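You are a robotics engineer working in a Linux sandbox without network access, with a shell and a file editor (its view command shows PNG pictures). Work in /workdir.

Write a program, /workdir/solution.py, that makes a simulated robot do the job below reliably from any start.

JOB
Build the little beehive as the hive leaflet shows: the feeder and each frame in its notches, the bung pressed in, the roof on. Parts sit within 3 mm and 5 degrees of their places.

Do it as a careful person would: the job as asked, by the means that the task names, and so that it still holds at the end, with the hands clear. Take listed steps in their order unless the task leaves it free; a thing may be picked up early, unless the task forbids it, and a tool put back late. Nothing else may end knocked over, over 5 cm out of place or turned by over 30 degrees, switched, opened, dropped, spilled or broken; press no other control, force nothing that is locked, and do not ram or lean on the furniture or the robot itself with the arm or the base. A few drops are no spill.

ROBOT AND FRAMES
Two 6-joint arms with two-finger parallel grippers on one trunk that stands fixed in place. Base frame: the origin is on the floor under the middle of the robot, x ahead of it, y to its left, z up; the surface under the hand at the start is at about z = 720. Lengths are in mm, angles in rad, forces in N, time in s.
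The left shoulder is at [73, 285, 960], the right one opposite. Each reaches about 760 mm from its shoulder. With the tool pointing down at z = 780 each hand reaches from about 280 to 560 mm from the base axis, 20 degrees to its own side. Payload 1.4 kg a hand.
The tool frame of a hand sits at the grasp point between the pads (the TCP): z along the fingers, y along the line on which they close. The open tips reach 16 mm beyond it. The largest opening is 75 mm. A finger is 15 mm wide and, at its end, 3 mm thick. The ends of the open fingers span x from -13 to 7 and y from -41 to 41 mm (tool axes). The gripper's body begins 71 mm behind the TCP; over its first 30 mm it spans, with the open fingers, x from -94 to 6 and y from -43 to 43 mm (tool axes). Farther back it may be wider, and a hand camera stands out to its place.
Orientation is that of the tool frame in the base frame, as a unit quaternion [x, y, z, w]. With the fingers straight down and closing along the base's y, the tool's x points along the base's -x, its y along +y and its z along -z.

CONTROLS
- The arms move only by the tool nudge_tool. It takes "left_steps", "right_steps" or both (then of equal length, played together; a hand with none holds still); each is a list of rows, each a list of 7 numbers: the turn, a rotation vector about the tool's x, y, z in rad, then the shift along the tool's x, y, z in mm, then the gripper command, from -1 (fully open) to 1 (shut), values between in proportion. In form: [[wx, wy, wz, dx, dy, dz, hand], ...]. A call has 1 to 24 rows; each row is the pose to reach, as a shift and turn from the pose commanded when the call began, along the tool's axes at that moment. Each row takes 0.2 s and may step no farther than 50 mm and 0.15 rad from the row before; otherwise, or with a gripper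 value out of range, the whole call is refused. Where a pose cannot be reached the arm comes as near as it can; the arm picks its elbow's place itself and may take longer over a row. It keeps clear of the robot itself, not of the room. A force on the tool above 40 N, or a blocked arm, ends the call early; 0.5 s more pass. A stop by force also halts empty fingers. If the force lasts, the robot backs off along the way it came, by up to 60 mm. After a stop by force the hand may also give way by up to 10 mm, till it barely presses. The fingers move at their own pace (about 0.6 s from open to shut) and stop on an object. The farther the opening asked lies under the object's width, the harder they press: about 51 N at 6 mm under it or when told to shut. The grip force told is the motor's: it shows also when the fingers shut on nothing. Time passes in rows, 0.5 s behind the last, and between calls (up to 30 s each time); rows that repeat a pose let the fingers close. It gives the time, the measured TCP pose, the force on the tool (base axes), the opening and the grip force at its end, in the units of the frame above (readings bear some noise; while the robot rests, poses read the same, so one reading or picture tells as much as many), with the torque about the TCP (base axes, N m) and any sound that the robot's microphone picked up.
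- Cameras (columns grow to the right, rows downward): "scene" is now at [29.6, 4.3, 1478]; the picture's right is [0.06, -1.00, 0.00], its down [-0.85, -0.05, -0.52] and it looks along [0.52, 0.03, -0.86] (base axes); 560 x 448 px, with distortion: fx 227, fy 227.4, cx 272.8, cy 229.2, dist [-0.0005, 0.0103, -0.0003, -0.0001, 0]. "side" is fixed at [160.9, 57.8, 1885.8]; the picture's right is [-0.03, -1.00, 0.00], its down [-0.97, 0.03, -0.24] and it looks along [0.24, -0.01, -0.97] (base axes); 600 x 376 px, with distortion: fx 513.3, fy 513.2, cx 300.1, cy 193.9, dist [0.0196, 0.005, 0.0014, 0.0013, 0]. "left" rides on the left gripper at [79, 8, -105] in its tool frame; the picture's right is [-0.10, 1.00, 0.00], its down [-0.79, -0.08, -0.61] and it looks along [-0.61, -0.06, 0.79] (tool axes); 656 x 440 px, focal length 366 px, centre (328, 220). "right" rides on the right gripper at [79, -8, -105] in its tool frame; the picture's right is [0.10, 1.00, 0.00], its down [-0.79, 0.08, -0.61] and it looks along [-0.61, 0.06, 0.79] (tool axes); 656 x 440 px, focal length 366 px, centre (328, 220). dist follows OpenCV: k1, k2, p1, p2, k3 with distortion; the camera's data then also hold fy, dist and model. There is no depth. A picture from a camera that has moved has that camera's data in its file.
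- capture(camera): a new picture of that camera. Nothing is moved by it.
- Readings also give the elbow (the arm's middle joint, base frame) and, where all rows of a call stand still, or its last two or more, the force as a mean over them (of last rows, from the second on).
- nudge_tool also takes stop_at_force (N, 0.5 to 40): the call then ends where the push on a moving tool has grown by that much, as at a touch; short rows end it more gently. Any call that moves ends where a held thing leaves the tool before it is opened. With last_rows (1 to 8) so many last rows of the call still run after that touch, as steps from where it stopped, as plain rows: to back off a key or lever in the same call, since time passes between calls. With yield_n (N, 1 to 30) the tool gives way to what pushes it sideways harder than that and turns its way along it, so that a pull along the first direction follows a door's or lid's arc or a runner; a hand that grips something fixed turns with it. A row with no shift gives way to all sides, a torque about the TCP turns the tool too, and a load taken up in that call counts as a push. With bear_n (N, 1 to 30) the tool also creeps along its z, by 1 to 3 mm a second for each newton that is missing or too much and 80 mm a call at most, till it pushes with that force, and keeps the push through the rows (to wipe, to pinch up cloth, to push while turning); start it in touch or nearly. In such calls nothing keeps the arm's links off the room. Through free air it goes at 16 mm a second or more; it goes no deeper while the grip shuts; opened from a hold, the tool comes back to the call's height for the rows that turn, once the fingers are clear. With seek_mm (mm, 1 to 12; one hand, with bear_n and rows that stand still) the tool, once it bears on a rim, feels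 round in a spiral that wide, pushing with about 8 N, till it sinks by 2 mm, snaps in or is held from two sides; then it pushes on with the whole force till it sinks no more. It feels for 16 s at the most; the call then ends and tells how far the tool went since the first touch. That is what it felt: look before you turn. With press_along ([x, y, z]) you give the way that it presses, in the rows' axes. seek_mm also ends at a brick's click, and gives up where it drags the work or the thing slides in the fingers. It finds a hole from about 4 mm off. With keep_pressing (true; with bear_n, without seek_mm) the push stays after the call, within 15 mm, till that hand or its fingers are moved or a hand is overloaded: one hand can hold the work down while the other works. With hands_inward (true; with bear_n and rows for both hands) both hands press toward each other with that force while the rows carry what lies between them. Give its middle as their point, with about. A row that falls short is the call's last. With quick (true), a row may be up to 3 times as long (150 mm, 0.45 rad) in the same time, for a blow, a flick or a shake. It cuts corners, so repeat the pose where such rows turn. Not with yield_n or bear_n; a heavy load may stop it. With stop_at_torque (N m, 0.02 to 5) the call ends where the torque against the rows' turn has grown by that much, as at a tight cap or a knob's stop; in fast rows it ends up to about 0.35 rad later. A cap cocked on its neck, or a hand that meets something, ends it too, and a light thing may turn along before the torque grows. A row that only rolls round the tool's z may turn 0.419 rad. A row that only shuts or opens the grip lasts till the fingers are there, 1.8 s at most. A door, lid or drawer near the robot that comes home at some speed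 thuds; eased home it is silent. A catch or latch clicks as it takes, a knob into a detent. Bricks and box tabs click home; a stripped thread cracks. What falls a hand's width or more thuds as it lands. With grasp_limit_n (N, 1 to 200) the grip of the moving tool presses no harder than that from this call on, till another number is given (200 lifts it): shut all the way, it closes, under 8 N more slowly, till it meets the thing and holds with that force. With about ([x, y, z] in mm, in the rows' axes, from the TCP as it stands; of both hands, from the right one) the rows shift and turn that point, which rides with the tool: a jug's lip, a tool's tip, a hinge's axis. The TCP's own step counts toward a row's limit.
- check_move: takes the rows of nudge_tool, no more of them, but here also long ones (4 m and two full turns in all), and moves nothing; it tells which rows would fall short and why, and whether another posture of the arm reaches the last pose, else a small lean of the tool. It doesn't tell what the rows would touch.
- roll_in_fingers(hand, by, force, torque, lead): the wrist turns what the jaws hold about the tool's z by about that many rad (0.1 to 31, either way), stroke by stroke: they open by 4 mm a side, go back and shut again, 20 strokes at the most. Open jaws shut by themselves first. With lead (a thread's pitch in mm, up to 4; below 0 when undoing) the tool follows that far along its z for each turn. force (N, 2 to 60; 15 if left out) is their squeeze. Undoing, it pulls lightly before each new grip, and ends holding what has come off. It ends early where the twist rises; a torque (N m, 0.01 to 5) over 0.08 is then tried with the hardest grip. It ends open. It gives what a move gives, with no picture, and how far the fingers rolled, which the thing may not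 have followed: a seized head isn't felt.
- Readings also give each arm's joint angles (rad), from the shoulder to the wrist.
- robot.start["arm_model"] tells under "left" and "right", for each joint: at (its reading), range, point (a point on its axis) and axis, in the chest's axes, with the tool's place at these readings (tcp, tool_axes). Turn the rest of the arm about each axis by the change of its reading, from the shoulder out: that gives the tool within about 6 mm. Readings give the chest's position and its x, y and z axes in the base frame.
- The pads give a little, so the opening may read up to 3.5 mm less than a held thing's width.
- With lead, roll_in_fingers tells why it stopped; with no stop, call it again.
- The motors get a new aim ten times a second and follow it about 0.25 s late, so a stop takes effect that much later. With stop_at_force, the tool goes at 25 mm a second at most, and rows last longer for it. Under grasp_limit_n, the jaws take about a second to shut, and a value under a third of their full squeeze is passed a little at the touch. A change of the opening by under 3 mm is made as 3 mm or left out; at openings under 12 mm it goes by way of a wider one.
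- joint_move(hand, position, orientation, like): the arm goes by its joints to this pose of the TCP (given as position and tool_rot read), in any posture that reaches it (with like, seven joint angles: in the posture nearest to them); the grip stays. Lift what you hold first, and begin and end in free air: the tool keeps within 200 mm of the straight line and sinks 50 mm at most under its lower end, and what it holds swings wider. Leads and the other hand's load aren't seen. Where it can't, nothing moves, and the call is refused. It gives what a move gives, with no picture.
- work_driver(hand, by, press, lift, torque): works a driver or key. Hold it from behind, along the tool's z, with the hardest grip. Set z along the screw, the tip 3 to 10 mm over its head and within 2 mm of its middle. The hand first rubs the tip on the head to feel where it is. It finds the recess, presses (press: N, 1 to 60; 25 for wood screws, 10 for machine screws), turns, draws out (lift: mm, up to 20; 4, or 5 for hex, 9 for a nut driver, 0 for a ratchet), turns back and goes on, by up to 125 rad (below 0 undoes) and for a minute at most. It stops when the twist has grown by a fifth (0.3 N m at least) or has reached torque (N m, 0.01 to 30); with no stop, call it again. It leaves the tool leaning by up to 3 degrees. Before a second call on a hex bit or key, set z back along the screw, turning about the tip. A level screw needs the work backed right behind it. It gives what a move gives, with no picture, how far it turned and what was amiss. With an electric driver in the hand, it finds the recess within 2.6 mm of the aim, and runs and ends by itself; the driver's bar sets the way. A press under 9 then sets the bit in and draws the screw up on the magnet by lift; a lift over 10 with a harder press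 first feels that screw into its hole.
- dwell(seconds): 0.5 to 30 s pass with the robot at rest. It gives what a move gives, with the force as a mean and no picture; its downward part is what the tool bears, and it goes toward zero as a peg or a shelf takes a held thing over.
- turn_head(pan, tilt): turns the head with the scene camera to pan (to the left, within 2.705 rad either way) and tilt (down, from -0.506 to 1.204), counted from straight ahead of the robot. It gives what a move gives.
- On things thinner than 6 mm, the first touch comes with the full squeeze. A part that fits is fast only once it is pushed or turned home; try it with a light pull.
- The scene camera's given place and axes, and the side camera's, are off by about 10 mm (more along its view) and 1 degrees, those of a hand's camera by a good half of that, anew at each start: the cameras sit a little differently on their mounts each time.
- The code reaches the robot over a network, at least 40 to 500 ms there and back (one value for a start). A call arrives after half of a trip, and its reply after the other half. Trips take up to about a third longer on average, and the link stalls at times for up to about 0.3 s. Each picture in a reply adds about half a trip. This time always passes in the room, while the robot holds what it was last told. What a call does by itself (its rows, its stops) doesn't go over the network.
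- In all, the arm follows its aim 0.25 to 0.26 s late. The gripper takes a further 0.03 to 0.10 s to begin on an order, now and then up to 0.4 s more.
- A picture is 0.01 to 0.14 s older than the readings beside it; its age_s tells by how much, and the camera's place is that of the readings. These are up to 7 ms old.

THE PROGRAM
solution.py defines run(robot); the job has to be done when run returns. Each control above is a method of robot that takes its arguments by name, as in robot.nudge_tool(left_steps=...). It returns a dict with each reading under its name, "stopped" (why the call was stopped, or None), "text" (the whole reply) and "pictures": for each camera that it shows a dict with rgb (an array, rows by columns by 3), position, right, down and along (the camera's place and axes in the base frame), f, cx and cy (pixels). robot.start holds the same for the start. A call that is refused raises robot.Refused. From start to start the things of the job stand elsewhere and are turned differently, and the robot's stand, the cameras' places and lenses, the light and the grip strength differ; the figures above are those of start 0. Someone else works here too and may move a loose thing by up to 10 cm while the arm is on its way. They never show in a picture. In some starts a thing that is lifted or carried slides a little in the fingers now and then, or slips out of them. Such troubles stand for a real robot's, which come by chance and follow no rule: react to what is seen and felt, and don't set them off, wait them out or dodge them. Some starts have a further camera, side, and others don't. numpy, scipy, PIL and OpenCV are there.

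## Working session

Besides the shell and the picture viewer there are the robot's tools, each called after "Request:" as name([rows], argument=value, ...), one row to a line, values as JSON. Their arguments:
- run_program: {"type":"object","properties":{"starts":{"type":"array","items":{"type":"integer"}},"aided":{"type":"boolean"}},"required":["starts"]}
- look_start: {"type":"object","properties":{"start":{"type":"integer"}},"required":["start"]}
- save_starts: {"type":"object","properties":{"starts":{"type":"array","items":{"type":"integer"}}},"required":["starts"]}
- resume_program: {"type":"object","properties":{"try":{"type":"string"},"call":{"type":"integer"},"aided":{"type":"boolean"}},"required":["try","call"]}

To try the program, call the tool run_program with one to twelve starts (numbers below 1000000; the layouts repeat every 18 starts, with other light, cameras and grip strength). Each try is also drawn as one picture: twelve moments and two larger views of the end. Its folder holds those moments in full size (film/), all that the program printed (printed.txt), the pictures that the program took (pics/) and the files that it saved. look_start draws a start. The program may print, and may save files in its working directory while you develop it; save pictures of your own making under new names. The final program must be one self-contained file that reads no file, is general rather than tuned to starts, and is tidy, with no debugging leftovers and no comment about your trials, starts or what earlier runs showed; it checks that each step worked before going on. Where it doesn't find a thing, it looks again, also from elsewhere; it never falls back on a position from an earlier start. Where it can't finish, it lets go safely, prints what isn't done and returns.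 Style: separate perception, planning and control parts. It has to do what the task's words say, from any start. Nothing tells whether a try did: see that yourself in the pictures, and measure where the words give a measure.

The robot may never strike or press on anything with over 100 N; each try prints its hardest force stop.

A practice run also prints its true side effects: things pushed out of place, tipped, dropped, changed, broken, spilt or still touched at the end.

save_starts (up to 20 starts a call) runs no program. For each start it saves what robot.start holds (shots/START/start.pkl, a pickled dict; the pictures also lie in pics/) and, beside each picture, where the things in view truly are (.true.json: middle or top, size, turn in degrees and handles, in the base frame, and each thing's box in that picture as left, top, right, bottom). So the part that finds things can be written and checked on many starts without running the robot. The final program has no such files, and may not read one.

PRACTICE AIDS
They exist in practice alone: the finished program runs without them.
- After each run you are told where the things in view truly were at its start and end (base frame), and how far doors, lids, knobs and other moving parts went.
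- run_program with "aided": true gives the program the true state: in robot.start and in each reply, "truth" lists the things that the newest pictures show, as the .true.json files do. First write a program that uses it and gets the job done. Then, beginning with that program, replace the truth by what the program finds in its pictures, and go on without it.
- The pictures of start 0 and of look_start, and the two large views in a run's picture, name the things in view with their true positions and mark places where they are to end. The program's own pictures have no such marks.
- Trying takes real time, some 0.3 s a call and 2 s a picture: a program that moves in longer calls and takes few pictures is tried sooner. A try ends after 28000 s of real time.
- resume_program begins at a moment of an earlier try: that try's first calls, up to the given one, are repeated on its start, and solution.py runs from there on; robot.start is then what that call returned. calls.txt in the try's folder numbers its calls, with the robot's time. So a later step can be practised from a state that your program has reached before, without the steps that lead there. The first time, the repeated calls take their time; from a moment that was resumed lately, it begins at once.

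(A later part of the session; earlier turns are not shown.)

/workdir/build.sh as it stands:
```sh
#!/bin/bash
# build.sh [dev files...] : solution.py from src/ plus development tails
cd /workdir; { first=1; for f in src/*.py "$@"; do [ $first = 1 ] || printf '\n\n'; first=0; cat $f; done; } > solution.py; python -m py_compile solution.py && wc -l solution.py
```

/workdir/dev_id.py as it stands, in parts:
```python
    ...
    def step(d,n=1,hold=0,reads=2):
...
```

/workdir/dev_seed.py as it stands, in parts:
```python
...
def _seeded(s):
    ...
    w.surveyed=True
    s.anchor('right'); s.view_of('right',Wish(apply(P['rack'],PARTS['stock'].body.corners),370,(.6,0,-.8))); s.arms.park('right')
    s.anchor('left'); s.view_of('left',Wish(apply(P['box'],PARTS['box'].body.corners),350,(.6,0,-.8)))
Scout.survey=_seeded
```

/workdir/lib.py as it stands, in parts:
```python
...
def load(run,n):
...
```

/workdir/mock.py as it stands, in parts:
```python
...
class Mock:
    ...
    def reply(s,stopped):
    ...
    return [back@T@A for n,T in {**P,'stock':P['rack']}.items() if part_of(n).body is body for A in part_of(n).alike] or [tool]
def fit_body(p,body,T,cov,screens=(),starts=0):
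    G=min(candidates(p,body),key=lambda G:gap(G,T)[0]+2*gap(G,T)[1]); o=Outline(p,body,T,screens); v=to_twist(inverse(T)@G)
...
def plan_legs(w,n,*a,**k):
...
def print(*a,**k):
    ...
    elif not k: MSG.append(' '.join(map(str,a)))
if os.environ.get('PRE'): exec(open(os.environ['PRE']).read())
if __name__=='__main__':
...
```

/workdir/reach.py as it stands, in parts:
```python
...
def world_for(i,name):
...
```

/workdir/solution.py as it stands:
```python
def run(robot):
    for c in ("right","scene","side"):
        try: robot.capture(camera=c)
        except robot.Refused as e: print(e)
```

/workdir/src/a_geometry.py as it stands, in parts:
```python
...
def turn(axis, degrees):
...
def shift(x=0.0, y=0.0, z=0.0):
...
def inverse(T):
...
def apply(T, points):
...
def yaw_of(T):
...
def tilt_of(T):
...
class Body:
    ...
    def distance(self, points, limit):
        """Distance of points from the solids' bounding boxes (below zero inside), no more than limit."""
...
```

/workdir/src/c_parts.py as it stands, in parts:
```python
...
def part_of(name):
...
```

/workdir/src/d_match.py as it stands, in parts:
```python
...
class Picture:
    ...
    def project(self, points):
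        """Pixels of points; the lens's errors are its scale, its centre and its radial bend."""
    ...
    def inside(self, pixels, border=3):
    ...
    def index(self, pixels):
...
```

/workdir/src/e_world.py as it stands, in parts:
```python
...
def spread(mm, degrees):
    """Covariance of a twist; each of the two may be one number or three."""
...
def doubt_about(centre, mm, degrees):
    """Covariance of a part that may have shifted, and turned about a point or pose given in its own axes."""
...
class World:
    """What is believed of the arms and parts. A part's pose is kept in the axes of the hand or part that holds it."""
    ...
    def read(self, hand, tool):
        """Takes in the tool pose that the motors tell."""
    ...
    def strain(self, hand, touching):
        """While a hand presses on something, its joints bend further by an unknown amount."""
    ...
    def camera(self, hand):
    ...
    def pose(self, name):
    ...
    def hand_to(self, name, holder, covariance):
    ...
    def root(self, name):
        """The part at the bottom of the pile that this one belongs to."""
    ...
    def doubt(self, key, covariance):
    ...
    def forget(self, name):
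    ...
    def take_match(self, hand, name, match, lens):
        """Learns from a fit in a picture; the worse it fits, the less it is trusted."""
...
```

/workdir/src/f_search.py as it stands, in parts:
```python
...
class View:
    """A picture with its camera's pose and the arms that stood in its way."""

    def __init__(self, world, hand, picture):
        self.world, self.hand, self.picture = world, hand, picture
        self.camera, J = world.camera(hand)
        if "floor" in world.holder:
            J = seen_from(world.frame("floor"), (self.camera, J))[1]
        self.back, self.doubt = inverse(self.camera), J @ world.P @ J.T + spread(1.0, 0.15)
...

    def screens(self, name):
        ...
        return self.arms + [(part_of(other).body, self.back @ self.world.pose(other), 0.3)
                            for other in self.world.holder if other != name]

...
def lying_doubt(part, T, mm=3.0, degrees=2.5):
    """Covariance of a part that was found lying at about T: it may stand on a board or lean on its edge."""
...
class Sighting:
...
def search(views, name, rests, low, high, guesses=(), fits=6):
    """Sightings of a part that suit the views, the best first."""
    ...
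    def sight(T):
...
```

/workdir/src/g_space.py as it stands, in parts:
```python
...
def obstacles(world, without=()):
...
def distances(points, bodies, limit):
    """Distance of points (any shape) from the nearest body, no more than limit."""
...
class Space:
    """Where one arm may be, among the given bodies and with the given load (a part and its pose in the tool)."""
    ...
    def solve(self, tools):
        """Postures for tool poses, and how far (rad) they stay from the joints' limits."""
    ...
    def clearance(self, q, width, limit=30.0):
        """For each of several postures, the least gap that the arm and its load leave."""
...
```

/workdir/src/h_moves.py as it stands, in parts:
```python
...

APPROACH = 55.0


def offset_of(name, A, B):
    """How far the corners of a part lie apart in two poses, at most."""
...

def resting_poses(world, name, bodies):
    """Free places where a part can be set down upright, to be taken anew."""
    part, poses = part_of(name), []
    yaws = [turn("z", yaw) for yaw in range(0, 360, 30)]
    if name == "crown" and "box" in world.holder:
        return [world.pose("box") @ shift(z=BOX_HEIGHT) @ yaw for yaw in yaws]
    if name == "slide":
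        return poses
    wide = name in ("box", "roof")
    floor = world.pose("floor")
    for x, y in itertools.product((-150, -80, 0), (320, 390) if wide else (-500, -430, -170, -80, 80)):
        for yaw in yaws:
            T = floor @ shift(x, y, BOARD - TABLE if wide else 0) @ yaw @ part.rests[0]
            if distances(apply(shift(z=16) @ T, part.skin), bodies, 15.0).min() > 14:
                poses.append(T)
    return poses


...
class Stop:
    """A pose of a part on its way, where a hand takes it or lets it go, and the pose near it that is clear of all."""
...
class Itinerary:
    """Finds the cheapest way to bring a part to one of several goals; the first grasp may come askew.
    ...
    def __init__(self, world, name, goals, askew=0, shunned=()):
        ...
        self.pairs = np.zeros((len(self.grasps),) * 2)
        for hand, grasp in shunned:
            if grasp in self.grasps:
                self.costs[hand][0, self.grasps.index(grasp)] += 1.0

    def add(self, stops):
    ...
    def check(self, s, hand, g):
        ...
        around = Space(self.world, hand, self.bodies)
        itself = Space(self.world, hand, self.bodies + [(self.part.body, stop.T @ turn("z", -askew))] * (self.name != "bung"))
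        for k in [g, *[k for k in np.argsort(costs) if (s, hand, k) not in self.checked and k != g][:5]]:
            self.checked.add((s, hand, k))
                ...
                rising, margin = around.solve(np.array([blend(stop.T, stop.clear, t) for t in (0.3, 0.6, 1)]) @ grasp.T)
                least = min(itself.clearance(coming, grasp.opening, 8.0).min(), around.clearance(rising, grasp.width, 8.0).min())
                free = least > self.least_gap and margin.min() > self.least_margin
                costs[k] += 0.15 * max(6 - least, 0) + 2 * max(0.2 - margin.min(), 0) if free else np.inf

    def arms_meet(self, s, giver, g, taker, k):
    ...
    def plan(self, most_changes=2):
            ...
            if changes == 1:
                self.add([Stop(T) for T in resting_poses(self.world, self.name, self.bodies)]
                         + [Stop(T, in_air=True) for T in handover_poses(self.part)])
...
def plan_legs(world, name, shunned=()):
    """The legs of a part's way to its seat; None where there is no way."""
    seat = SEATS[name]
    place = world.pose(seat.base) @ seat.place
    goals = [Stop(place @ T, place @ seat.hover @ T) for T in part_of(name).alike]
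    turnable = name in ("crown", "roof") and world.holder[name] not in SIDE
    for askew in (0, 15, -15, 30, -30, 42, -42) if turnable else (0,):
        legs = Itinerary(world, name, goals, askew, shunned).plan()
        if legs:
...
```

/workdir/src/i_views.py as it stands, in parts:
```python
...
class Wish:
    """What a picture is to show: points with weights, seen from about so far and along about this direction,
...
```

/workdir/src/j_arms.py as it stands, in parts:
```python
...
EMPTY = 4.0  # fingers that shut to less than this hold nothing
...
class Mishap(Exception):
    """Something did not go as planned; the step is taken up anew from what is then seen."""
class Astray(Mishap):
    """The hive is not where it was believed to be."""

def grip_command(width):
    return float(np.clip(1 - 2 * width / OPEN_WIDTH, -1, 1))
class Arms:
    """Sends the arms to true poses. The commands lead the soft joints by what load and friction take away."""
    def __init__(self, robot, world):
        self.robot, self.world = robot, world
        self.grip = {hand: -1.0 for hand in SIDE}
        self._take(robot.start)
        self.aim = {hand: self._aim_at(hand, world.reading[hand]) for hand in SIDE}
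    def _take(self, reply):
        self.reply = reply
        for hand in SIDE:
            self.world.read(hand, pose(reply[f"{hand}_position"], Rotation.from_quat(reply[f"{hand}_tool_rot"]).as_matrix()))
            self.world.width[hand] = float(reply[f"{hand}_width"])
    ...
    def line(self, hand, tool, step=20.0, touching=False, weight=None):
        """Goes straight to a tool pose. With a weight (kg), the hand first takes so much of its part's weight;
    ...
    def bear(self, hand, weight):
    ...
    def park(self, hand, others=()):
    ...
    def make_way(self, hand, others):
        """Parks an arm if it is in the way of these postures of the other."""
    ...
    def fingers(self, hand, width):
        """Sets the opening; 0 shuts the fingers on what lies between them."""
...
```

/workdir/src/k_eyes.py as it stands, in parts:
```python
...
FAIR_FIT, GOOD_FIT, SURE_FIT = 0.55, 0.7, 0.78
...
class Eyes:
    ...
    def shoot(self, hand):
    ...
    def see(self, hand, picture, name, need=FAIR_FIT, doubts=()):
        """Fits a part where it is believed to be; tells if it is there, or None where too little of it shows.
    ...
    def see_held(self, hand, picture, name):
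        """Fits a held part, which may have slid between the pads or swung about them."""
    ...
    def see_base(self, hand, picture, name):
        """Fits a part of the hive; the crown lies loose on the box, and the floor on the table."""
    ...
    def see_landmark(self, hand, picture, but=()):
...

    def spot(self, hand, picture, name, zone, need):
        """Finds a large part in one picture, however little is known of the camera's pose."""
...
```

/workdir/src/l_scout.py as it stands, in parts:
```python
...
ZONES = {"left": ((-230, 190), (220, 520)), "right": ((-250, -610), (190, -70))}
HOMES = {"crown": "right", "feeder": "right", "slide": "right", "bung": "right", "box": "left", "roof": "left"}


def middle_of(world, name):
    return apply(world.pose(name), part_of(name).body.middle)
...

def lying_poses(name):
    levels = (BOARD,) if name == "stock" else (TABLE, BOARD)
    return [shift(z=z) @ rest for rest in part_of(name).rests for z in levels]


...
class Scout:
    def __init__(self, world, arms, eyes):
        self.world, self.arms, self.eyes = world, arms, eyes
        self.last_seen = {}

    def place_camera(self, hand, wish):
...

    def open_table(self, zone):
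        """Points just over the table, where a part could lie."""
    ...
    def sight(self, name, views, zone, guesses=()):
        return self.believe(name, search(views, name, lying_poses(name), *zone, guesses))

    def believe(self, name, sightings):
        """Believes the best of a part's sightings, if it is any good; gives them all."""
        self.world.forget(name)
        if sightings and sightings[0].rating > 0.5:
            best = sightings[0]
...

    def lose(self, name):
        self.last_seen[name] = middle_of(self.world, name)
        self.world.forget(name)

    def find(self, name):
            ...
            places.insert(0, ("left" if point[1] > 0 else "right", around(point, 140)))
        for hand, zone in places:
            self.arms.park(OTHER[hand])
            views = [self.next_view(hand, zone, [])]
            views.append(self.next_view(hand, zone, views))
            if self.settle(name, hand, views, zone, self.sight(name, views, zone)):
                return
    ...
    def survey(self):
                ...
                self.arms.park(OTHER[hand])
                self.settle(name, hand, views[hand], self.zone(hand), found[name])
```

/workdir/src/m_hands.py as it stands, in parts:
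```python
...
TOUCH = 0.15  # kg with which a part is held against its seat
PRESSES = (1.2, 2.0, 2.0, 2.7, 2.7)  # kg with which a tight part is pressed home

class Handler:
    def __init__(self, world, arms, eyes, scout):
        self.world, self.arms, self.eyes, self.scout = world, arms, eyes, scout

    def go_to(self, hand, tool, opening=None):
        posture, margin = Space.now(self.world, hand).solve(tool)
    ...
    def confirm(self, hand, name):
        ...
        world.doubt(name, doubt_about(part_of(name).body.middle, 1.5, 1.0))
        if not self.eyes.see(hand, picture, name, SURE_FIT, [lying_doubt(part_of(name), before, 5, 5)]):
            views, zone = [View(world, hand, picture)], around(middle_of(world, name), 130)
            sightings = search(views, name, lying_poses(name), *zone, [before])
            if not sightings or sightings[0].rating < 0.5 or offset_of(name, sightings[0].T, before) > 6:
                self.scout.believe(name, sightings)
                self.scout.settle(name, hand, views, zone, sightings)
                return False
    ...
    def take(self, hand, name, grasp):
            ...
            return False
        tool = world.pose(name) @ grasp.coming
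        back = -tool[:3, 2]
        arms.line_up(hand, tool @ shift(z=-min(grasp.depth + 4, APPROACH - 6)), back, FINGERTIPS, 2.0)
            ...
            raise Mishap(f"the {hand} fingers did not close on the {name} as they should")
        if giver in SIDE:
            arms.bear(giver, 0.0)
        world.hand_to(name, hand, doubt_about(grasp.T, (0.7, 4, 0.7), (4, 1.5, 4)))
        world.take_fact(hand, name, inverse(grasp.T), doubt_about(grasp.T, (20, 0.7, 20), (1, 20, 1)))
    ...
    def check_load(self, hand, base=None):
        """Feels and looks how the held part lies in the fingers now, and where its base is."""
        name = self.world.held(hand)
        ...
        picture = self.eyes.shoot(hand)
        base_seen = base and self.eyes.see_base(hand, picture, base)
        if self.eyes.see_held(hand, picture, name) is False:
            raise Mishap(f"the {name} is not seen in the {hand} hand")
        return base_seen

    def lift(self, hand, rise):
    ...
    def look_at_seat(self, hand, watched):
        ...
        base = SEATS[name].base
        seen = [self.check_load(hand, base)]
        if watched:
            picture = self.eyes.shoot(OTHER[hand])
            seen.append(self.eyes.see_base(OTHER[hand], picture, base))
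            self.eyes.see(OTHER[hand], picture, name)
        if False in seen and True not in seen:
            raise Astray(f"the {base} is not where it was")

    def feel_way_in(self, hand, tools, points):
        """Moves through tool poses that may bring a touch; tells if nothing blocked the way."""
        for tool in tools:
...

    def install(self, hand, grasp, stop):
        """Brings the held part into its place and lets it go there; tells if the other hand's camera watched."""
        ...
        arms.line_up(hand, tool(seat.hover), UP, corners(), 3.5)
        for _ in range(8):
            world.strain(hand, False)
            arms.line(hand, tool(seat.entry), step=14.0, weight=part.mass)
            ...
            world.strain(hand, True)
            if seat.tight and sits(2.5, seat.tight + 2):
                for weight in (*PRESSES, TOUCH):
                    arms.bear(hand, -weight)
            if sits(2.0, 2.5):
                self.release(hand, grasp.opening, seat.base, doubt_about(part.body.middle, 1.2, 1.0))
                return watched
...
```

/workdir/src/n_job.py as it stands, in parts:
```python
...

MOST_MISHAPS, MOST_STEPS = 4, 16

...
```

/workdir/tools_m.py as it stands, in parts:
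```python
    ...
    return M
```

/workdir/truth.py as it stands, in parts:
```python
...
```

```bash
cd /workdir; export OMP_NUM_THREADS=1 OPENBLAS_NUM_THREADS=1; cat > ed.py <<'E'
def edit(p,*pairs):
    p='/workdir/src/'+p if '/' not in p else p
    s=open(p).read()
    for a,b in pairs:
        assert s.count(a)==1,(p,a,s.count(a)); s=s.replace(a,b)
    open(p,'w').write(s)
def between(p,start,end,new):
    p='/workdir/src/'+p if '/' not in p else p
    s=open(p).read(); a=s.index(start); b=s.index(end,a) if end else len(s); open(p,'w').write(s[:a]+new+s[b:])
E
python - <<'E'
from ed import *
edit('j_arms.py',
('''        self.grip = {hand: -1.0 for hand in SIDE}
''','''        self.grip, self.snapped = {hand: -1.0 for hand in SIDE}, False
'''),
('''        self.reply = reply
''','''        self.reply = reply
        self.snapped |= any(sound in reply["text"].partition("heard:")[2] for sound in ("snap", "click"))
'''))
edit('f_search.py',
('''    """A picture with its camera's pose and the arms that stood in its way."""

    def __init__(self, world, hand, picture):
        self.world, self.hand, self.picture = world, hand, picture
        self.camera, J = world.camera(hand)
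        if "floor" in world.holder:
''','''    """A picture with its camera's pose and the arms that stood in its way; some parts may be left out of account."""

    def __init__(self, world, hand, picture, without=()):
        self.world, self.hand, self.picture, self.without = world, hand, picture, without
        self.camera, J = world.camera(hand)
        if "floor" in world.holder and "floor" not in without:
'''),
("for other in self.world.holder if other != name]","for other in self.world.holder if other not in (name, *self.without)]"))
between('k_eyes.py','    def spot',None,'''    def spot(self, hand, picture, name, zone, need, without=()):
        """Finds a large, level part in one picture, however little is known of the camera's pose."""
        world, known = self.world, name in self.world.holder
        rest = shift(z=world.pose(name)[2, 3] if known else TABLE if name == "floor" else BOARD)
        sightings = search([View(world, hand, picture, without)], name, [rest], *zone, fits=4)
        sightings = [s for s in sightings if not known or gap(s.T, world.pose(name))[1] < 45]
        if not sightings or sightings[0].rating < need:
            return False
        best = sightings[0]
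        if not picture.inside(picture.project(apply(best.match.T, part_of(name).body.corners))).mean() > 0.8:
            return False
        if not known:
            level = shift(*best.T[:2, 3]) @ turn("z", yaw_of(best.T)) @ rest
            world.put(name, level, spread((60, 60, 0.3), (0.1, 0.1, 10)))
        elif without:
            world.doubt(world.root(name), spread((60, 60, 0), (0, 0, 15)))
        world.take_match(hand, name, best.match, picture.lens)
        return True
''')
edit('l_scout.py',
('''def lying_poses(name):
    levels = (BOARD,) if name == "stock" else (TABLE, BOARD)
    return [shift(z=z) @ rest for rest in part_of(name).rests for z in levels]
''','''def lying_poses(world, name, fallen_at=None):
    """The ways a part may lie: on the table or a board, and after a fall also on the things round that place."""
    levels = {BOARD} if name == "stock" else {TABLE, BOARD}
    for other in world.holder if fallen_at is not None else ():
        body, T = part_of(other).body, world.pose(other)
        if other != name and body.distance(apply(inverse(T), np.array([[*fallen_at[:2], T[2, 3]]])), 99.0)[0] < 80:
            levels |= {8 * round((T[2, 3] + z) / 8) for z in TOPS.get(other.split()[0], ())}
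    return [shift(z=z) @ rest for rest in part_of(name).rests for z in sorted(levels)]
'''),
('''"roof": "left"}
''','''"roof": "left"}
# Heights on the parts at which another part may come to lie.
TOPS = {"floor": (DECK,), "box": (BOX_HEIGHT,), "rack": (RACK_LEDGE + 10,), "crown": (CROWN_THICKNESS, CROWN_HEIGHT), "roof": (46,)}
'''),
('''        self.last_seen = {}
''','''        self.last_seen, self.last_rest, self.fallen = {}, {}, {}
'''),
('''    def open_table(self, zone):''','''    def find_hive(self, hand):
        """Finds the hive anew, by the uppermost of its large parts."""
        world, pile = self.world, self.world.pile("floor")
        top = [name for name in ("floor", "box", "crown") if name in pile][-1]
        middle = middle_of(world, top)
        for lean in (0.0, 0.4, -0.4):
            self.place_camera(hand, Wish(grid(*around(middle, 160), middle[2]), 420, (0.5, lean, -1), pile))
            picture = self.eyes.shoot(hand)
            self.eyes.see_landmark(hand, picture, pile)
            if self.eyes.spot(hand, picture, top, around(middle, 130), 0.58, pile):
                return
        raise Mishap("the hive is not to be seen")

    def open_table(self, zone):'''),
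("return self.believe(name, search(views, name, lying_poses(name), *zone, guesses))",
 "rests = lying_poses(self.world, name, self.fallen.get(name))\n        return self.believe(name, search(views, name, rests, *zone, guesses))"),
('''        self.world.forget(name)
        if sightings and''','''        self.world.forget(name)
        if sightings and'''),
('''    def lose(self, name):
        self.last_seen[name] = middle_of(self.world, name)
        self.world.forget(name)
''','''    def lose(self, name, fallen=False):
        self.last_seen[name] = middle_of(self.world, name)
        self.fallen[name] = self.last_seen[name] if fallen else None
        self.world.forget(name)
'''),
('''        for hand, zone in places:
            self.arms.park(OTHER[hand])
''','''        seat = SEATS[name]
        guesses = [self.last_rest[name]] if name in self.last_rest else []
        guesses += [self.world.pose(seat.base) @ seat.place] if self.fallen.get(name) is not None else []
        for hand, zone in places:
            self.arms.park(OTHER[hand])
'''),
("if self.settle(name, hand, views, zone, self.sight(name, views, zone)):","if self.settle(name, hand, views, zone, self.sight(name, views, zone, guesses)):"))
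edit('h_moves.py',
('''def resting_poses(world, name, bodies):
    """Free places where a part can be set down upright, to be taken anew."""
    part, poses = part_of(name), []
    yaws = [turn("z", yaw) for yaw in range(0, 360, 30)]
    if name == "crown" and "box" in world.holder:
        return [world.pose("box") @ shift(z=BOX_HEIGHT) @ yaw for yaw in yaws]
    if name == "slide":
        return poses
    wide = name in ("box", "roof")
    floor = world.pose("floor")
    for x, y in itertools.product((-150, -80, 0), (320, 390) if wide else (-500, -430, -170, -80, 80)):
        for yaw in yaws:
            T = floor @ shift(x, y, BOARD - TABLE if wide else 0) @ yaw @ part.rests[0]
            if distances(apply(shift(z=16) @ T, part.skin), bodies, 15.0).min() > 14:
                poses.append(T)
    return poses
''','''def free_places(world, name, rests):
    """Poses in which a part, lying in one of the given ways, has room on the table or on the left board."""
    part, bodies, floor = part_of(name), obstacles(world, world.pile(name)), world.pose("floor")
    spots = [shift(x, y, BOARD - TABLE) for x in (-130, -70, 0) for y in (320, 390)]
    if part.body.radius < 100:
        spots += [shift(x, y) for x in (-170, -110, 0) for y in (-500, -430, -170, -80, 80, 170)]
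    poses = [floor @ spot @ yaw @ rest for spot in spots for yaw in YAWS for rest in rests]
    return [T for T in poses if distances(apply(shift(z=16) @ T, part.skin), bodies, 15.0).min() > 14]


def resting_poses(world, name):
    """Where a part can be set down upright, to be taken anew."""
    if name == "crown":
        return [world.pose("box") @ shift(z=BOX_HEIGHT) @ yaw for yaw in YAWS]
    return [] if name == "slide" else free_places(world, name, part_of(name).rests[:1])
'''),
("APPROACH = 55.0\n",'APPROACH = 55.0\nYAWS = [turn("z", yaw) for yaw in range(0, 360, 30)]\n'),
("resting_poses(self.world, self.name, self.bodies)","resting_poses(self.world, self.name)"),
('''        for hand, grasp in shunned:
            if grasp in self.grasps:
                self.costs[hand][0, self.grasps.index(grasp)] += 1.0
''','''        for hand, failed in shunned:
            apart = np.array([gap(failed.T, grasp.T) for grasp in self.grasps])
            self.costs[hand] += 1.5 * np.exp(-((apart / 20) ** 2).sum(1))
'''),
('''        itself = Space(self.world, hand, self.bodies + [(self.part.body, stop.T @ turn("z", -askew))] * (self.name != "bung"))
''','''        itself = Space(self.world, hand, [(self.part.body, stop.T @ turn("z", -askew))] * (self.name != "bung"))
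'''),
('''                least = min(itself.clearance(coming, grasp.opening, 8.0).min(), around.clearance(rising, grasp.width, 8.0).min())
                free = least > self.least_gap and margin.min() > self.least_margin
                costs[k] += 0.15 * max(6 - least, 0) + 2 * max(0.2 - margin.min(), 0) if free else np.inf
''','''                own = itself.clearance(coming, grasp.opening, 4.0).min()
                other = min(around.clearance(coming, grasp.opening, 7.0).min(), around.clearance(rising, grasp.width, 7.0).min())
                free = min(own, other) > self.least_gap and margin.min() > self.least_margin
                costs[k] += 0.2 * (4 - own) + 0.04 * (7 - other) ** 2 + 2 * max(0.2 - margin.min(), 0) if free else np.inf
'''))
s=open('src/h_moves.py').read()
open('src/h_moves.py','w').write(s+'''

def plan_put_away(world, name):
    """The leg by which a held part is laid down on a free place: as it can rest, or else as it is held."""
    held = pose(rotation=world.pose(name)[:3, :3])
    for rests in (part_of(name).rests, [shift(z=-apply(held, part_of(name).body.corners)[:, 2].min()) @ held]):
        goals = [Stop(T) for T in free_places(world, name, rests)]
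        legs = goals and Itinerary(world, name, goals).plan(0)
        if legs:
            return legs[0]
    return None
''')
edit('m_hands.py',
("PRESSES = (1.2, 2.0, 2.0, 2.7, 2.7)  # kg with which a tight part is pressed home","PRESSES = (1.2, 2.0, 2.5, 3.0, 3.4, 3.7)  # kg with which a tight part is pressed home"),
('''        self.world, self.arms, self.eyes, self.scout = world, arms, eyes, scout
''','''        self.world, self.arms, self.eyes, self.scout = world, arms, eyes, scout
        self.failed_grasps = collections.defaultdict(list)
'''),
('''        if not self.eyes.see(hand, picture, name, SURE_FIT, [lying_doubt(part_of(name), before, 5, 5)]):
            views, zone = [View(world, hand, picture)], around(middle_of(world, name), 130)
            sightings = search(views, name, lying_poses(name), *zone, [before])
            if not sightings or sightings[0].rating < 0.5 or offset_of(name, sightings[0].T, before) > 6:
                self.scout.believe(name, sightings)
''','''        if not self.eyes.see(hand, picture, name, GOOD_FIT, [[(name, lying_doubt(part_of(name), before, 6, 5))]]):
            views, zone = [View(world, hand, picture)], around(middle_of(world, name), 130)
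            sightings = search(views, name, lying_poses(world, name), *zone, [before])
            if not sightings or sightings[0].rating < 0.5 or offset_of(name, sightings[0].T, before) > 6:
                self.scout.lose(name)
                self.scout.believe(name, sightings)
'''),
('''        tool = world.pose(name) @ grasp.coming
''','''        self.failed_grasps[name].append((hand, grasp))
        tool = world.pose(name) @ grasp.coming
'''),
('''        if giver in SIDE:
            arms.bear(giver, 0.0)
''','''        self.failed_grasps[name].pop()
        if giver in SIDE:
            arms.bear(giver, 0.0)
        else:
            self.scout.last_rest[name] = world.pose(name)
'''),
('''        base_seen = base and self.eyes.see_base(hand, picture, base)
        if self.eyes.see_held(hand, picture, name) is False:
            raise Mishap(f"the {name} is not seen in the {hand} hand")
        return base_seen
''','''        return base and self.eyes.see_base(hand, picture, base), self.eyes.see_held(hand, picture, name)
'''),
('''"""Feels and looks how the held part lies in the fingers now, and where its base is."""''','''"""Feels and looks how the held part lies in the fingers now, and where its base is; tells which was seen."""'''),
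('''        seen = [self.check_load(hand, base)]
        if watched:
            picture = self.eyes.shoot(OTHER[hand])
            seen.append(self.eyes.see_base(OTHER[hand], picture, base))
            self.eyes.see(OTHER[hand], picture, name)
        if False in seen and True not in seen:
            raise Astray(f"the {base} is not where it was")
''','''        seen = [self.check_load(hand, base)]
        if watched:
            picture = self.eyes.shoot(OTHER[hand])
            seen.append((self.eyes.see_base(OTHER[hand], picture, base), self.eyes.see_held(OTHER[hand], picture, name)))
        base_seen, part_seen = zip(*seen)
        if False in base_seen and not any(base_seen):
            raise Astray(f"the {base} is not where it was")
        if False in part_seen and not any(part_seen):
            raise Adrift(f"the {name} is not seen in the {hand} hand")
'''),
('''    def install(self, hand, grasp, stop):''','''    def press_home(self, hand):
        """Presses the held part down ever harder; tells if it was heard to snap in."""
        for weight in PRESSES:
            if not self.arms.snapped and np.linalg.norm(self.arms.reply[f"{hand}_force"]) < 35:
                self.arms.bear(hand, -weight)
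        self.arms.bear(hand, -TOUCH)
        return self.arms.snapped

    def install(self, hand, grasp, stop):'''),
('''        for _ in range(8):
            world.strain''','''        arms.snapped = False
        for _ in range(8):
            world.strain'''),
('''            if seat.tight and sits(2.5, seat.tight + 2):
                for weight in (*PRESSES, TOUCH):
                    arms.bear(hand, -weight)
            if sits(2.0, 2.5):
''','''            if sits(2.5, seat.tight + 2) and self.press_home(hand) if seat.tight else sits(2.0, 2.5):
'''))
edit('j_arms.py',('''def grip_command''','''class Adrift(Mishap):
    """It is not known how a held part lies in the fingers."""


def grip_command'''))
between('n_job.py','MOST_MISHAPS',None,'''MOST_MISHAPS, MOST_STEPS = 6, 24
SEATED = 2.6  # mm within which a part counts as in its place


class Builder:
    def __init__(self, robot):
        self.world = World()
        self.arms, self.eyes = Arms(robot, self.world), Eyes(robot, self.world)
        self.scout = Scout(self.world, self.arms, self.eyes)
        self.handler = Handler(self.world, self.arms, self.eyes, self.scout)

    def advance(self, name):
        """Plans the part's way from where it is now, and does the next thing on it; tells if that was the last."""
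        world, handler = self.world, self.handler
        if name not in world.holder:
            self.scout.find(name)
            if max(misfit(world, name)) < 2 * SEATED and not SEATS[name].tight:
                world.hand_to(name, SEATS[name].base, spread(1, 0.5))
                return self.inspect(name, HOMES.get(name, "right"))
        legs = plan_legs(world, name, handler.failed_grasps[name])
        if legs is None:
            if world.holder[name] in SIDE:
                raise Adrift(f"the {name} cannot be brought to its place as it is held")
            self.scout.lose(name)
            raise Mishap(f"the {name} is out of reach")
        hand, grasp, start, end = legs[0]
        tools = np.array([start.T, end.T, end.clear]) @ grasp.T
        self.arms.make_way(OTHER[hand], Space(world, hand, ()).solve(np.vstack([tools, tools @ shift(z=-APPROACH)]))[0])
        if world.holder[name] != hand:
            if handler.take(hand, name, grasp):
                handler.lift(hand, start.clear[:3, 3] - start.T[:3, 3])
        elif len(legs) == 1:
            return self.inspect(name, hand, handler.install(hand, grasp, end))
        elif end.in_air:
            handler.go_to(hand, end.T @ grasp.T)
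            handler.check_load(hand)
            if handler.take(legs[1].hand, name, legs[1].grasp):
                handler.check_load(legs[1].hand)
        else:
            handler.set_down(hand, grasp, end)
        return False

    def inspect(self, name, hand, watched=False):
        """Tells if a part is seen to sit in its place; in doubt, it is looked at from further places."""
        world = self.world

        def look(hand):
            picture = self.eyes.shoot(hand)
            self.eyes.see_base(hand, picture, SEATS[name].base)
            return self.eyes.see(hand, picture, name, doubts=[[(name, doubt_about(part_of(name).body.middle, 4, 4))]])

        seen = [look(hand), watched and look(OTHER[hand])]
        for lean in (0.5, -0.5):
            if not any(seen) or max(misfit(world, name)) > SEATED - 0.5:
                direction = (1, lean, -0.6 if name in ("box", "slide", "crown", "roof") else -2)
                self.scout.place_camera(hand, Wish.of(world, name, 170 + part_of(name).body.radius, direction))
                seen.append(look(hand))
        if not any(seen):
            self.scout.lose(name, fallen=True)
            raise Mishap(f"the {name} is not seen in its place")
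        return max(misfit(world, name)) < SEATED

    def put_away(self, hand):
        """Lays the held part down gently."""
        leg = plan_put_away(self.world, self.world.held(hand))
        if leg is None:
            raise Mishap(f"there is no room to lay the {self.world.held(hand)} down")
        self.arms.park(OTHER[hand])
        self.handler.set_down(hand, leg.grasp, leg.end)

    def recover(self, mishap):
        """Brings the beliefs in line with what went wrong, and the arms into free air."""
        world = self.world
        for hand in SIDE:
            world.strain(hand, False)
            if world.held(hand):
                self.arms.fingers(hand, 0)
                if world.width[hand] < EMPTY:
                    self.scout.lose(world.held(hand), fallen=True)
                    world.bear(hand, 0.0)
        free, busy = sorted(SIDE, key=lambda hand: bool(world.held(hand)))
        self.arms.park(free)
        if isinstance(mishap, Astray) or not world.held(busy):
            self.arms.park(busy)
        if isinstance(mishap, Astray):
            self.scout.find_hive(free)
        elif isinstance(mishap, Adrift) and world.held(busy):
            name = world.held(busy)
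            self.put_away(busy)
            self.scout.lose(name)

    def keep_at(self, step):
        """Repeats a step till it tells that it is done, and recovers from its mishaps; tells if it got done."""
        mishaps, pending = 0, None
        for _ in range(MOST_STEPS):
            try:
                if pending:
                    self.recover(pending)
                pending = None
                if step():
                    return True
            except Mishap as mishap:
                print(f"Trouble: {mishap}.")
                mishaps, pending = mishaps + 1, mishap
                if mishaps == MOST_MISHAPS:
                    break
        return False

    def fit(self, name):
        if not self.keep_at(lambda: self.advance(name)):
            return False
        base = SEATS[name].base
        return base != "crown" or max(misfit(self.world, base)) < SEATED or self.fit(base)

    def build(self):
        """Goes through the leaflet; gives the parts that were not fitted."""
        left = list(SEATS)
        if self.keep_at(self.scout.survey):
            while left and self.fit(left[0]):
                left.pop(0)
        return left

    def withdraw(self):
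        """Lays down whatever is still held, and takes the hands clear."""
        for hand in SIDE:
            if self.world.held(hand):
                self.put_away(hand)
        for hand in SIDE:
            self.arms.park(hand)
        return True


def run(robot):
    builder = Builder(robot)
    left = builder.build()
    if not builder.keep_at(builder.withdraw):
        print("The hands could not be taken clear.")
    print("Not fitted: " + ", ".join(left) + "." if left else "The hive is built.")
''')
edit('l_scout.py',('''                self.settle(name, hand, views[hand], self.zone(hand), found[name])
''','''                self.settle(name, hand, views[hand], self.zone(hand), found[name])
        return True
'''))
edit('/workdir/dev_seed.py',("(.6,0,-.8)))\nScout","(.6,0,-.8))); return True\nScout"))
edit('/workdir/mock.py',("def fit_body(p,body,T,cov,screens=(),starts=0):","def fit_body(p,body,T,cov,screens=()):"),
("if os.environ.get('PRE')","Handler.press_home=lambda s,h: (s.arms.line(h,shift(z=-2)@s.world.pose(h),touching=True),True)[1]\nif os.environ.get('PRE')"))
E
cat v/pre.py; (ALL=1 timeout 560 python mock.py 0,1,2 > v/m1.txt 2>&1 & ALL=1 timeout 560 python mock.py 12,13,15 > v/m2.txt 2>&1; wait); cat v/m1.txt v/m2.txt
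```

```text
def _w(c,n,post):
    f=getattr(c,n)
    def g(self,*a,**k):
        r=f(self,*a,**k); post(self,r,*a,**k); return r
    setattr(c,n,g)
_w(Arms,'line_up',lambda s,r,h,T,b,P,*a,**k: say('  line_up',np.array(s.stray(h,T,b,P)),'call',s.robot.calls))
_w(Arms,'bear',lambda s,r,h,kg: say('  bear',kg,s.world.pose(h)[:3,3],'call',s.robot.calls))
_w(Arms,'fingers',lambda s,r,h,w: say('  fingers',h,w,s.world.width[h],'call',s.robot.calls))
_w(Handler,'feel_way_in',lambda s,r,h,T,P: say('  feel',r,np.array(s.arms.stray(h,T[-1],UP,P)),'call',s.arms.robot.calls))
_mis=misfit
def misfit(w,n):
    r=_mis(w,n); say('  misfit',n,np.array(r)); return r
== 0 sim 510 cpu 32 calls 490 bad {} hits {'box>floor': -4.7} 
    {'box': 'l(w13 t0)', 'slide': 'r~(w66 t52) l(w18 t74)', 'feeder': 'r(w18 t29)', 'frame 1': 'l(w18 t39)', 'frame 2': 'r(w18 t49)', 'frame 3': 'r(w18 t39)', 'frame 4': 'r(w18 t39)', 'frame 5': 'r(w18 t29)', 'crown': 'r(w13 t29)', 'bung': 'r(w31 t20)', 'roof': 'l(w15 t45 a-15)'} 
    ['Trouble: the box did not go into its place.', 'The hive is built.']
== 1 sim 501 cpu 41 calls 447 bad {} hits {'feeder>box': -3.6, 'frame 4>box': -4.5, 'crown>box': -3.3, 'crown>feeder': -5.0, 'crown>frame 1': -5.1, 'crown>frame 2': -4.9, 'crown>frame 4': -4.0, 'crown>frame 5': -5.1} 
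    {'box': 'l(w13 t23)', 'slide': 'r~(w66 t82) l(w18 t74)', 'feeder': 'r(w18 t29)', 'frame 1': 'r(w18 t0) l(w18 t29)', 'frame 2': 'r(w18 t49)', 'frame 3': 'r(w18 t39)', 'frame 4': 'r(w18 t39)', 'frame 5': 'r(w18 t39)', 'crown': 'r(w13 t39)', 'bung': 'r(w31 t34)', 'roof': 'l(w15 t64)'} 
    ['Trouble: no free route for the left arm.', 'The hive is built.']
== 2 sim 844 cpu 81 calls 864 bad {} hits {'box>floor': -5.7} 
    {'box': 'l(w13 t23)', 'slide': 'r~(w66 t90) l(w18 t75)', 'feeder': 'r(w18 t40)', 'frame 1': 'l(w18 t40)', 'frame 2': 'l(w18 t50)', 'frame 3': 'r(w18 t50)', 'frame 4': 'r(w18 t40)', 'frame 5': 'r(w18 t40)', 'crown': 'r~(w13 t41) l(w13 t70)', 'bung': 'r(w31 t35)', 'roof': 'l(w15 t34 a-15) l(w15 t65)'} 
    ['Trouble: the box did not go into its place.', 'Trouble: no free route for the left arm.', 'Trouble: the roof did not go into its place.', 'The hive is built.']
== 12 sim 121 cpu 16 calls 78 bad {'slide': 245, 'feeder': 297, 'frame 1': 297, 'frame 2': 297, 'frame 3': 297, 'frame 4': 297, 'frame 5': 297, 'crown': 452, 'bung': 326, 'roof': 570} hits {} 
    {'box': 'l(w13 t0)', 'slide': None} 
    ['Trouble: the slide is out of reach.', 'Not fitted: slide, feeder, frame 1, frame 2, frame 3, frame 4, frame 5, crown, bung, roof.']
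== 13 sim 197 cpu 17 calls 125 bad {'feeder': 360, 'frame 1': 291, 'frame 2': 291, 'frame 3': 291, 'frame 4': 291, 'frame 5': 290, 'crown': 566, 'bung': 121, 'roof': 422} hits {} 
    {'box': 'l(w13 t12)', 'slide': 'r~(w66 t90) l(w18 t30)', 'feeder': None} 
    ['Trouble: the feeder is out of reach.', 'Not fitted: feeder, frame 1, frame 2, frame 3, frame 4, frame 5, crown, bung, roof.']
== 15 sim 125 cpu 9 calls 84 bad {'box': 3, 'slide': 409, 'feeder': 565, 'frame 1': 329, 'frame 2': 327, 'frame 3': 324, 'frame 4': 323, 'frame 5': 320, 'crown': 612, 'bung': 244, 'roof': 426} hits {} 
    {'box': 'l(w13 t12)', 'slide': None} 
    ['Trouble: the slide is out of reach.', 'Not fitted: slide, feeder, frame 1, frame 2, frame 3, frame 4, frame 5, crown, bung, roof.']
```

```bash
cd /workdir; export OMP_NUM_THREADS=1 OPENBLAS_NUM_THREADS=1; ./build.sh; cat reach.py; python - <<'E'
from lib import *
TR=pickle.load(open('v/truth18.pkl','rb'))
for i,P in enumerate(TR):
    R=inverse(P['rack'])
    print(i,'floor',P['floor'][:2,3].round(),'rack',P['rack'][:2,3].round(),round(yaw_of(P['rack'])),*['| %s %s y%d t%d'%(n,apply(P[n],PARTS[n].body.middle).round().astype(int),np.degrees(np.arctan2(P[n][1,1],P[n][0,1]))-90,tilt_of(P[n])) for n in ('slide','feeder','bung')])
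E
```

```text
2492 solution.py
from lib import *
TRUE=pickle.load(open('/workdir/v/truth18.pkl','rb'))
def world_for(i,name):
    P=TRUE[i]; w=World(); w.surveyed=True
    for h in SIDE: w.read(h,shift(270,300*SIDE[h],1100)@DOWN); w.width[h]=75.
    w.put('floor',P['floor'],spread(1,1)); w.put('rack',P['rack'],spread(1,1)); done=True
    for n,s in SEATS.items():
        if n==name: done=False
        T=w.pose(s.base)@s.place if done else P[n].copy()
        if not done and n not in FRAMES and T[2,3]<800: T[2,3]+=max(0,720-apply(T,part_of(n).body.corners)[:,2].min())
        w.put(n,T,spread(1,1))
    return w
def best(w,name,T,grasps,hands=SIDE,app=(0,15,35)):
    out=[]; bodies=obstacles(w,[name]); G=np.array([g.T for g in grasps]); part=part_of(name)
    for h in hands:
        sp=Space(w,h,bodies+[(part.body,T)]*(name!='bung')); q,m=sp.solve(T@G); m=np.minimum(m,sp.solve(shift(z=25)@T@G)[1])
        for k in np.argsort(-m):
            if m[k]<0: break
            g=grasps[k]; c=sp.clearance(sp.solve(np.array([T@g.T@shift(z=-d) for d in app]))[0],g.opening,8.).min()
            if c>1: out.append((h[0],round(float(m[k]),2),g.tag,round(float(c),1)))
            if len(out)>=(3 if h=='left' else 6): break
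    return out
def fam(tip,across,down,width,pitches,shifts,room,roll=0,yaw=0):
    out=[]
    for p in pitches:
        for s in shifts:
            for g in pinches(tip,across,down,width,(p,),(s,),room):
                c=np.array(tip,float)-8*np.array(down); al=np.cross(across,down)
                M=pose(c)@from_twist(np.r_[0,0,0,np.radians(yaw)*np.array(down)])@from_twist(np.r_[0,0,0,np.radians(roll)*al])@pose(-c)
                g.T=pose(-np.array(down)*abs(np.sin(np.radians(roll)))*(width/2+room-3))@M@g.T; g.tag=(p,s,roll,yaw); out.append(g)
    return out
if __name__=='__main__':
  for i in range(18):
    w=world_for(i,'roof'); T=w.pose('roof'); S=w.pose('box')@SEATS['roof'].place
    G=fam((0,0,48),X,-UP,14.2,range(-35,91,5),(0,12,-12,22,-22,30,-30,36,-36),10)
    print(i,'roof',T[:3,3].round(),'yaw %d'%yaw_of(T),'floor',S[:2,3].round(),'\n   pick',best(w,'roof',T,G)[:2],'\n   place',best(w,'roof',S,G)[:4])
0 floor [514.  50.] rack [ 428. -222.] -2 | slide [ 560 -445  731] y-80 t62 | feeder [ 429 -413  770] y36 t0 | bung [ 319 -428  731] y-95 t0
1 floor [564.   0.] rack [ 458. -275.] 0 | slide [ 463 -539  725] y-191 t71 | feeder [ 480 -453  770] y-153 t0 | bung [ 356 -493  731] y-22 t0
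2 floor [564.  50.] rack [ 458. -225.] 0 | slide [ 378 -392  742] y1 t103 | feeder [ 458 -455  760] y-9 t0 | bung [ 364 -180  731] y19 t0
3 floor [414.  50.] rack [ 333. -214.] -1 | slide [ 419 -412  729] y87 t80 | feeder [ 332 -299  776] y-1 t0 | bung [ 242 -464  731] y-207 t0
4 floor [564.  50.] rack [ 441. -216.] 1 | slide [344 -69 725] y-41 t71 | feeder [ 442 -301  776] y1 t0 | bung [ 597 -409  741] y-206 t0
5 floor [514.   0.] rack [ 444. -278.] -1 | slide [ 371 -523  725] y-104 t71 | feeder [ 540 -517  766] y-86 t0 | bung [ 646 -185  741] y80 t0
6 floor [564.  50.] rack [ 465. -230.] 1 | slide [ 353 -365  725] y11 t71 | feeder [ 639 -183  770] y-34 t0 | bung [ 488 -326  741] y-153 t0
7 floor [464.   0.] rack [ 358. -275.] 0 | slide [ 302 -547  725] y-123 t71 | feeder [ 496 -513  760] y-150 t0 | bung [ 262 -397  731] y-219 t0
8 floor [564.  50.] rack [ 458. -234.] 2 | slide [ 388 -454  728] y-255 t75 | feeder [ 461 -318  776] y2 t0 | bung [ 380 -362  733] y-267 t0
9 floor [464.  50.] rack [ 375. -221.] -2 | slide [ 292 -436  729] y6 t80 | feeder [ 416 -481  760] y-19 t0 | bung [ 260 -277  731] y-158 t0
10 floor [514.   0.] rack [ 424. -266.] -2 | slide [ 433 -500  725] y-22 t71 | feeder [ 299 -429  760] y-108 t0 | bung [ 312 -166  731] y-211 t0
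11 floor [464. -50.] rack [ 358. -325.] 0 | slide [ 391 -477  744] y-168 t92 | feeder [ 283 -154  760] y-136 t0 | bung [ 339 -539  733] y-172 t0
12 floor [414.  50.] rack [ 308. -225.] 0 | slide [ 470 -136  735] y17 t71 | feeder [ 308 -310  776] y0 t0 | bung [ 210 -401  731] y-166 t0
13 floor [414.  50.] rack [ 312. -218.] 1 | slide [ 380 -504  725] y-103 t71 | feeder [ 201 -277  760] y-75 t0 | bung [ 438 -397  741] y-151 t0
14 floor [514.   0.] rack [ 408. -275.] 0 | slide [ 515 -541  725] y-5 t71 | feeder [ 399 -542  760] y-82 t0 | bung [ 307 -246  731] y-118 t0
15 floor [464.   0.] rack [ 357. -294.] 9 | slide [ 279 -357  729] y16 t80 | feeder [ 370 -572  732] y-144 t89 | bung [ 382 -414  741] y-15 t0
16 floor [464.  50.] rack [ 371. -214.] -3 | slide [ 334 -441  729] y25 t80 | feeder [ 257 -227  760] y-263 t0 | bung [ 380 -315  741] y-232 t0
17 floor [614.   0.] rack [ 526. -273.] -1 | slide [ 427 -527  725] y-140 t71 | feeder [ 389 -170  760] y-88 t0 | bung [ 400 -279  731] y-93 t0
```

```bash
cd /workdir; export OMP_NUM_THREADS=1 OPENBLAS_NUM_THREADS=1; cat > why.py <<'E'
# why.py layout part : which grasps are reachable at the start, and what blocks them
from reach import *
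i,name=int(sys.argv[1]),sys.argv[2]; w=world_for(i,name); part=part_of(name); T=w.pose(name); print(T.round(2)); print('in rack',(inverse(w.pose('rack'))@T)[:3,3], apply(inverse(w.pose('rack'))@T,part.body.corners).min(0), apply(inverse(w.pose('rack'))@T,part.body.corners).max(0))
B={n:[(part_of(n).body,w.pose(n))] for n in w.holder}; B['trunk']=[(TRUNK,pose())]; B['table']=[(TABLE_TOP,pose())]; B['around']=[(SURROUNDINGS,w.pose('floor'))]
rows=[]
for h in SIDE:
    sp=Space(w,h,())
    for k,g in enumerate(part.grasps):
        q,m=sp.solve(np.array([T@g.T@shift(z=-d) for d in (0,10,22,36,APPROACH)]))
        if m.min()>0:
            c={n:Space(w,h,b).clearance(q,g.opening,8.).min() for n,b in B.items()}
            rows.append((min(c.values()),h,k,g.width,round(float(m.min()),2),(g.T@shift(z=8))[:3,3].round(),(T@g.T)[:3,2].round(2),{n:round(float(v),1) for n,v in c.items() if v<6}))
for r in sorted(rows,key=lambda r:-r[0])[:int(sys.argv[3]) if sys.argv[3:] else 8]: print(*r[1:])
t=time.time(); L=plan_legs(w,name); print(L and [(l.hand,l.grasp.width,l.end.in_air) for l in L],time.time()-t)
E
python why.py 12 slide; python why.py 15 slide; python why.py 13 feeder
```

```text
[[   0.31   -0.29   -0.9   506.85]
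 [   0.1     0.96   -0.28 -124.73]
 [   0.95    0.      0.33  730.19]
 [   0.      0.      0.      1.  ]]
in rack [198.85 100.27   0.19] [120.75  47.78   0.19] [209.13 131.61  28.71]
right 61 66 0.83 [ 3.  0. 50.] [ 0.18  0.06 -0.98] {'box': -4.6, 'slide': 4.5}
right 77 66 0.85 [ 3.  0. 62.] [ 0.18  0.06 -0.98] {'box': -4.8, 'slide': 4.5}
right 76 66 0.34 [ 3.  0. 62.] [-0.07 -0.02 -1.  ] {'box': -5.2, 'slide': 4.5}
right 78 66 1.02 [ 3.  0. 62.] [ 0.42  0.13 -0.9 ] {'box': -5.2, 'slide': 4.5, 'frame 2': -4.3, 'frame 3': -1.1}
right 45 66 0.81 [ 3.  0. 38.] [ 0.18  0.06 -0.98] {'box': -5.3, 'slide': 4.5}
right 29 66 0.79 [ 3.  0. 28.] [ 0.18  0.06 -0.98] {'floor': 2.7, 'rack': 3.9, 'box': -5.4, 'slide': 4.5}
right 60 66 0.3 [ 3.  0. 50.] [-0.07 -0.02 -1.  ] {'box': -5.4, 'slide': 4.5, 'around': 2.6}
right 62 66 1.07 [ 3.  0. 50.] [ 0.42  0.13 -0.9 ] {'rack': 5.7, 'box': -5.2, 'slide': 4.5, 'frame 1': 3.3, 'frame 2': -8.2, 'frame 3': -1.9}
None 6.149762392044067
[[   0.17   -0.28   -0.95  316.31]
 [   0.05    0.96   -0.27 -346.3 ]
 [   0.98    0.      0.17  729.28]
 [   0.      0.      0.      1.  ]]
in rack [-48.67 -45.29  -0.72] [-126.69  -87.13   -9.48] [-44.21 -12.72  16.46]
right 60 66 0.55 [ 3.  0. 50.] [ 0.08  0.02 -1.  ] {'rack': -13.6, 'slide': 4.5, 'frame 3': -11.0, 'frame 4': -3.8, 'frame 5': -2.8, 'trunk': -4.2}
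right 76 66 0.51 [ 3.  0. 62.] [ 0.08  0.02 -1.  ] {'rack': -11.0, 'slide': 4.5, 'frame 3': -8.5, 'frame 4': -3.9, 'frame 5': 0.9, 'trunk': -15.2}
right 44 66 0.6 [ 3.  0. 38.] [ 0.08  0.02 -1.  ] {'rack': -15.7, 'slide': 4.5, 'frame 3': -13.3, 'frame 4': -5.0, 'frame 5': -5.0}
right 28 66 0.63 [ 3.  0. 28.] [ 0.08  0.02 -1.  ] {'rack': -18.7, 'slide': 4.5, 'frame 3': -14.9, 'frame 4': -8.1, 'frame 5': -8.5}
right 59 66 0.8 [ 2.  0. 50.] [-0.17 -0.05 -0.98] {'rack': -15.7, 'slide': 4.5, 'frame 3': -14.4, 'frame 4': -20.2, 'frame 5': -18.8}
right 27 66 0.78 [ 2.  0. 28.] [-0.17 -0.05 -0.98] {'rack': -16.1, 'slide': 4.5, 'frame 3': -18.1, 'frame 4': -20.5, 'frame 5': -18.6}
right 26 66 0.48 [ 3.  0. 28.] [-0.41 -0.12 -0.91] {'rack': -20.6, 'slide': 4.5, 'frame 3': -18.6, 'frame 4': -20.6, 'frame 5': -20.7}
right 42 66 0.5 [ 3.  0. 38.] [-0.41 -0.12 -0.91] {'rack': -17.8, 'slide': 4.5, 'frame 3': -17.5, 'frame 4': -21.0, 'frame 5': -19.7}
None 2.5493781566619873
[[   0.26    0.97    0.    201.  ]
 [  -0.97    0.26    0.   -277.  ]
 [   0.      0.      1.    790.3 ]
 [   0.      0.      0.      1.  ]]
in rack [-112.5   -57.06   60.3 ] [-135.67 -116.8   -10.  ] [-89.32   2.68  70.6 ]
right 2 18 0.39 [20.  0. -0.] [-0.04  0.17 -0.98] {'feeder': 4.4}
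right 5 18 0.31 [20.  0. -1.] [ 0.  0. -1.] {'feeder': 4.4, 'trunk': 2.5}
right 0 18 0.34 [ 0.  0. -0.] [-0.04  0.17 -0.98] {'feeder': 4.4, 'trunk': 1.3}
right 8 18 0.27 [20.  0. -0.] [ 0.04 -0.17 -0.98] {'feeder': 4.4, 'trunk': -1.5}
right 3 18 0.28 [ 0.  0. -1.] [ 0.  0. -1.] {'feeder': 4.4, 'trunk': -2.7}
right 1 18 0.3 [-20.   0.  -0.] [-0.04  0.17 -0.98] {'feeder': 4.4, 'trunk': -3.9}
right 36 18 0.12 [0. 0. 0.] [-0.09  0.33 -0.94] {'feeder': 4.4, 'trunk': -5.6}
right 6 18 0.26 [ 0.  0. -0.] [ 0.04 -0.17 -0.98] {'feeder': 4.4, 'trunk': -6.7}
[('right', 18, False), ('right', 18, False)] 1.1374690532684326
```

```bash
cd /workdir; python - <<'E'
import cv2,json,numpy as np,glob
I=[]
for i,name in ((12,'entrance slide'),(15,'entrance slide'),(13,'syrup feeder')):
    for cam in ('right','side','scene'):
        f=glob.glob(f'shots/{i}/pics/*_{cam}.png')
        if not f: continue
        d=json.load(open(f[0][:-4]+'.true.json')); d=d if isinstance(d,list) else d.get('things',d)
        t=[t for t in d if t['name']==name and 'box' in t]
        if not t: continue
        b=t[0]['box']; c=((b[0]+b[2])//2,(b[1]+b[3])//2); r=110 if cam=='right' else 50
        im=np.pad(cv2.imread(f[0]),((r,r),(r,r),(0,0)))[c[1]:c[1]+2*r,c[0]:c[0]+2*r]
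        im=cv2.resize(im,(440,440),interpolation=cv2.INTER_CUBIC); cv2.putText(im,f'{i} {cam}',(5,20),0,.7,(0,255,255),2); I.append(im)
I+=[I[0]*0]*(-len(I)%3)
cv2.imwrite('v/a.png',np.vstack([np.hstack(I[k:k+3]) for k in range(0,len(I),3)]))
E
```

```text
(no output)
```

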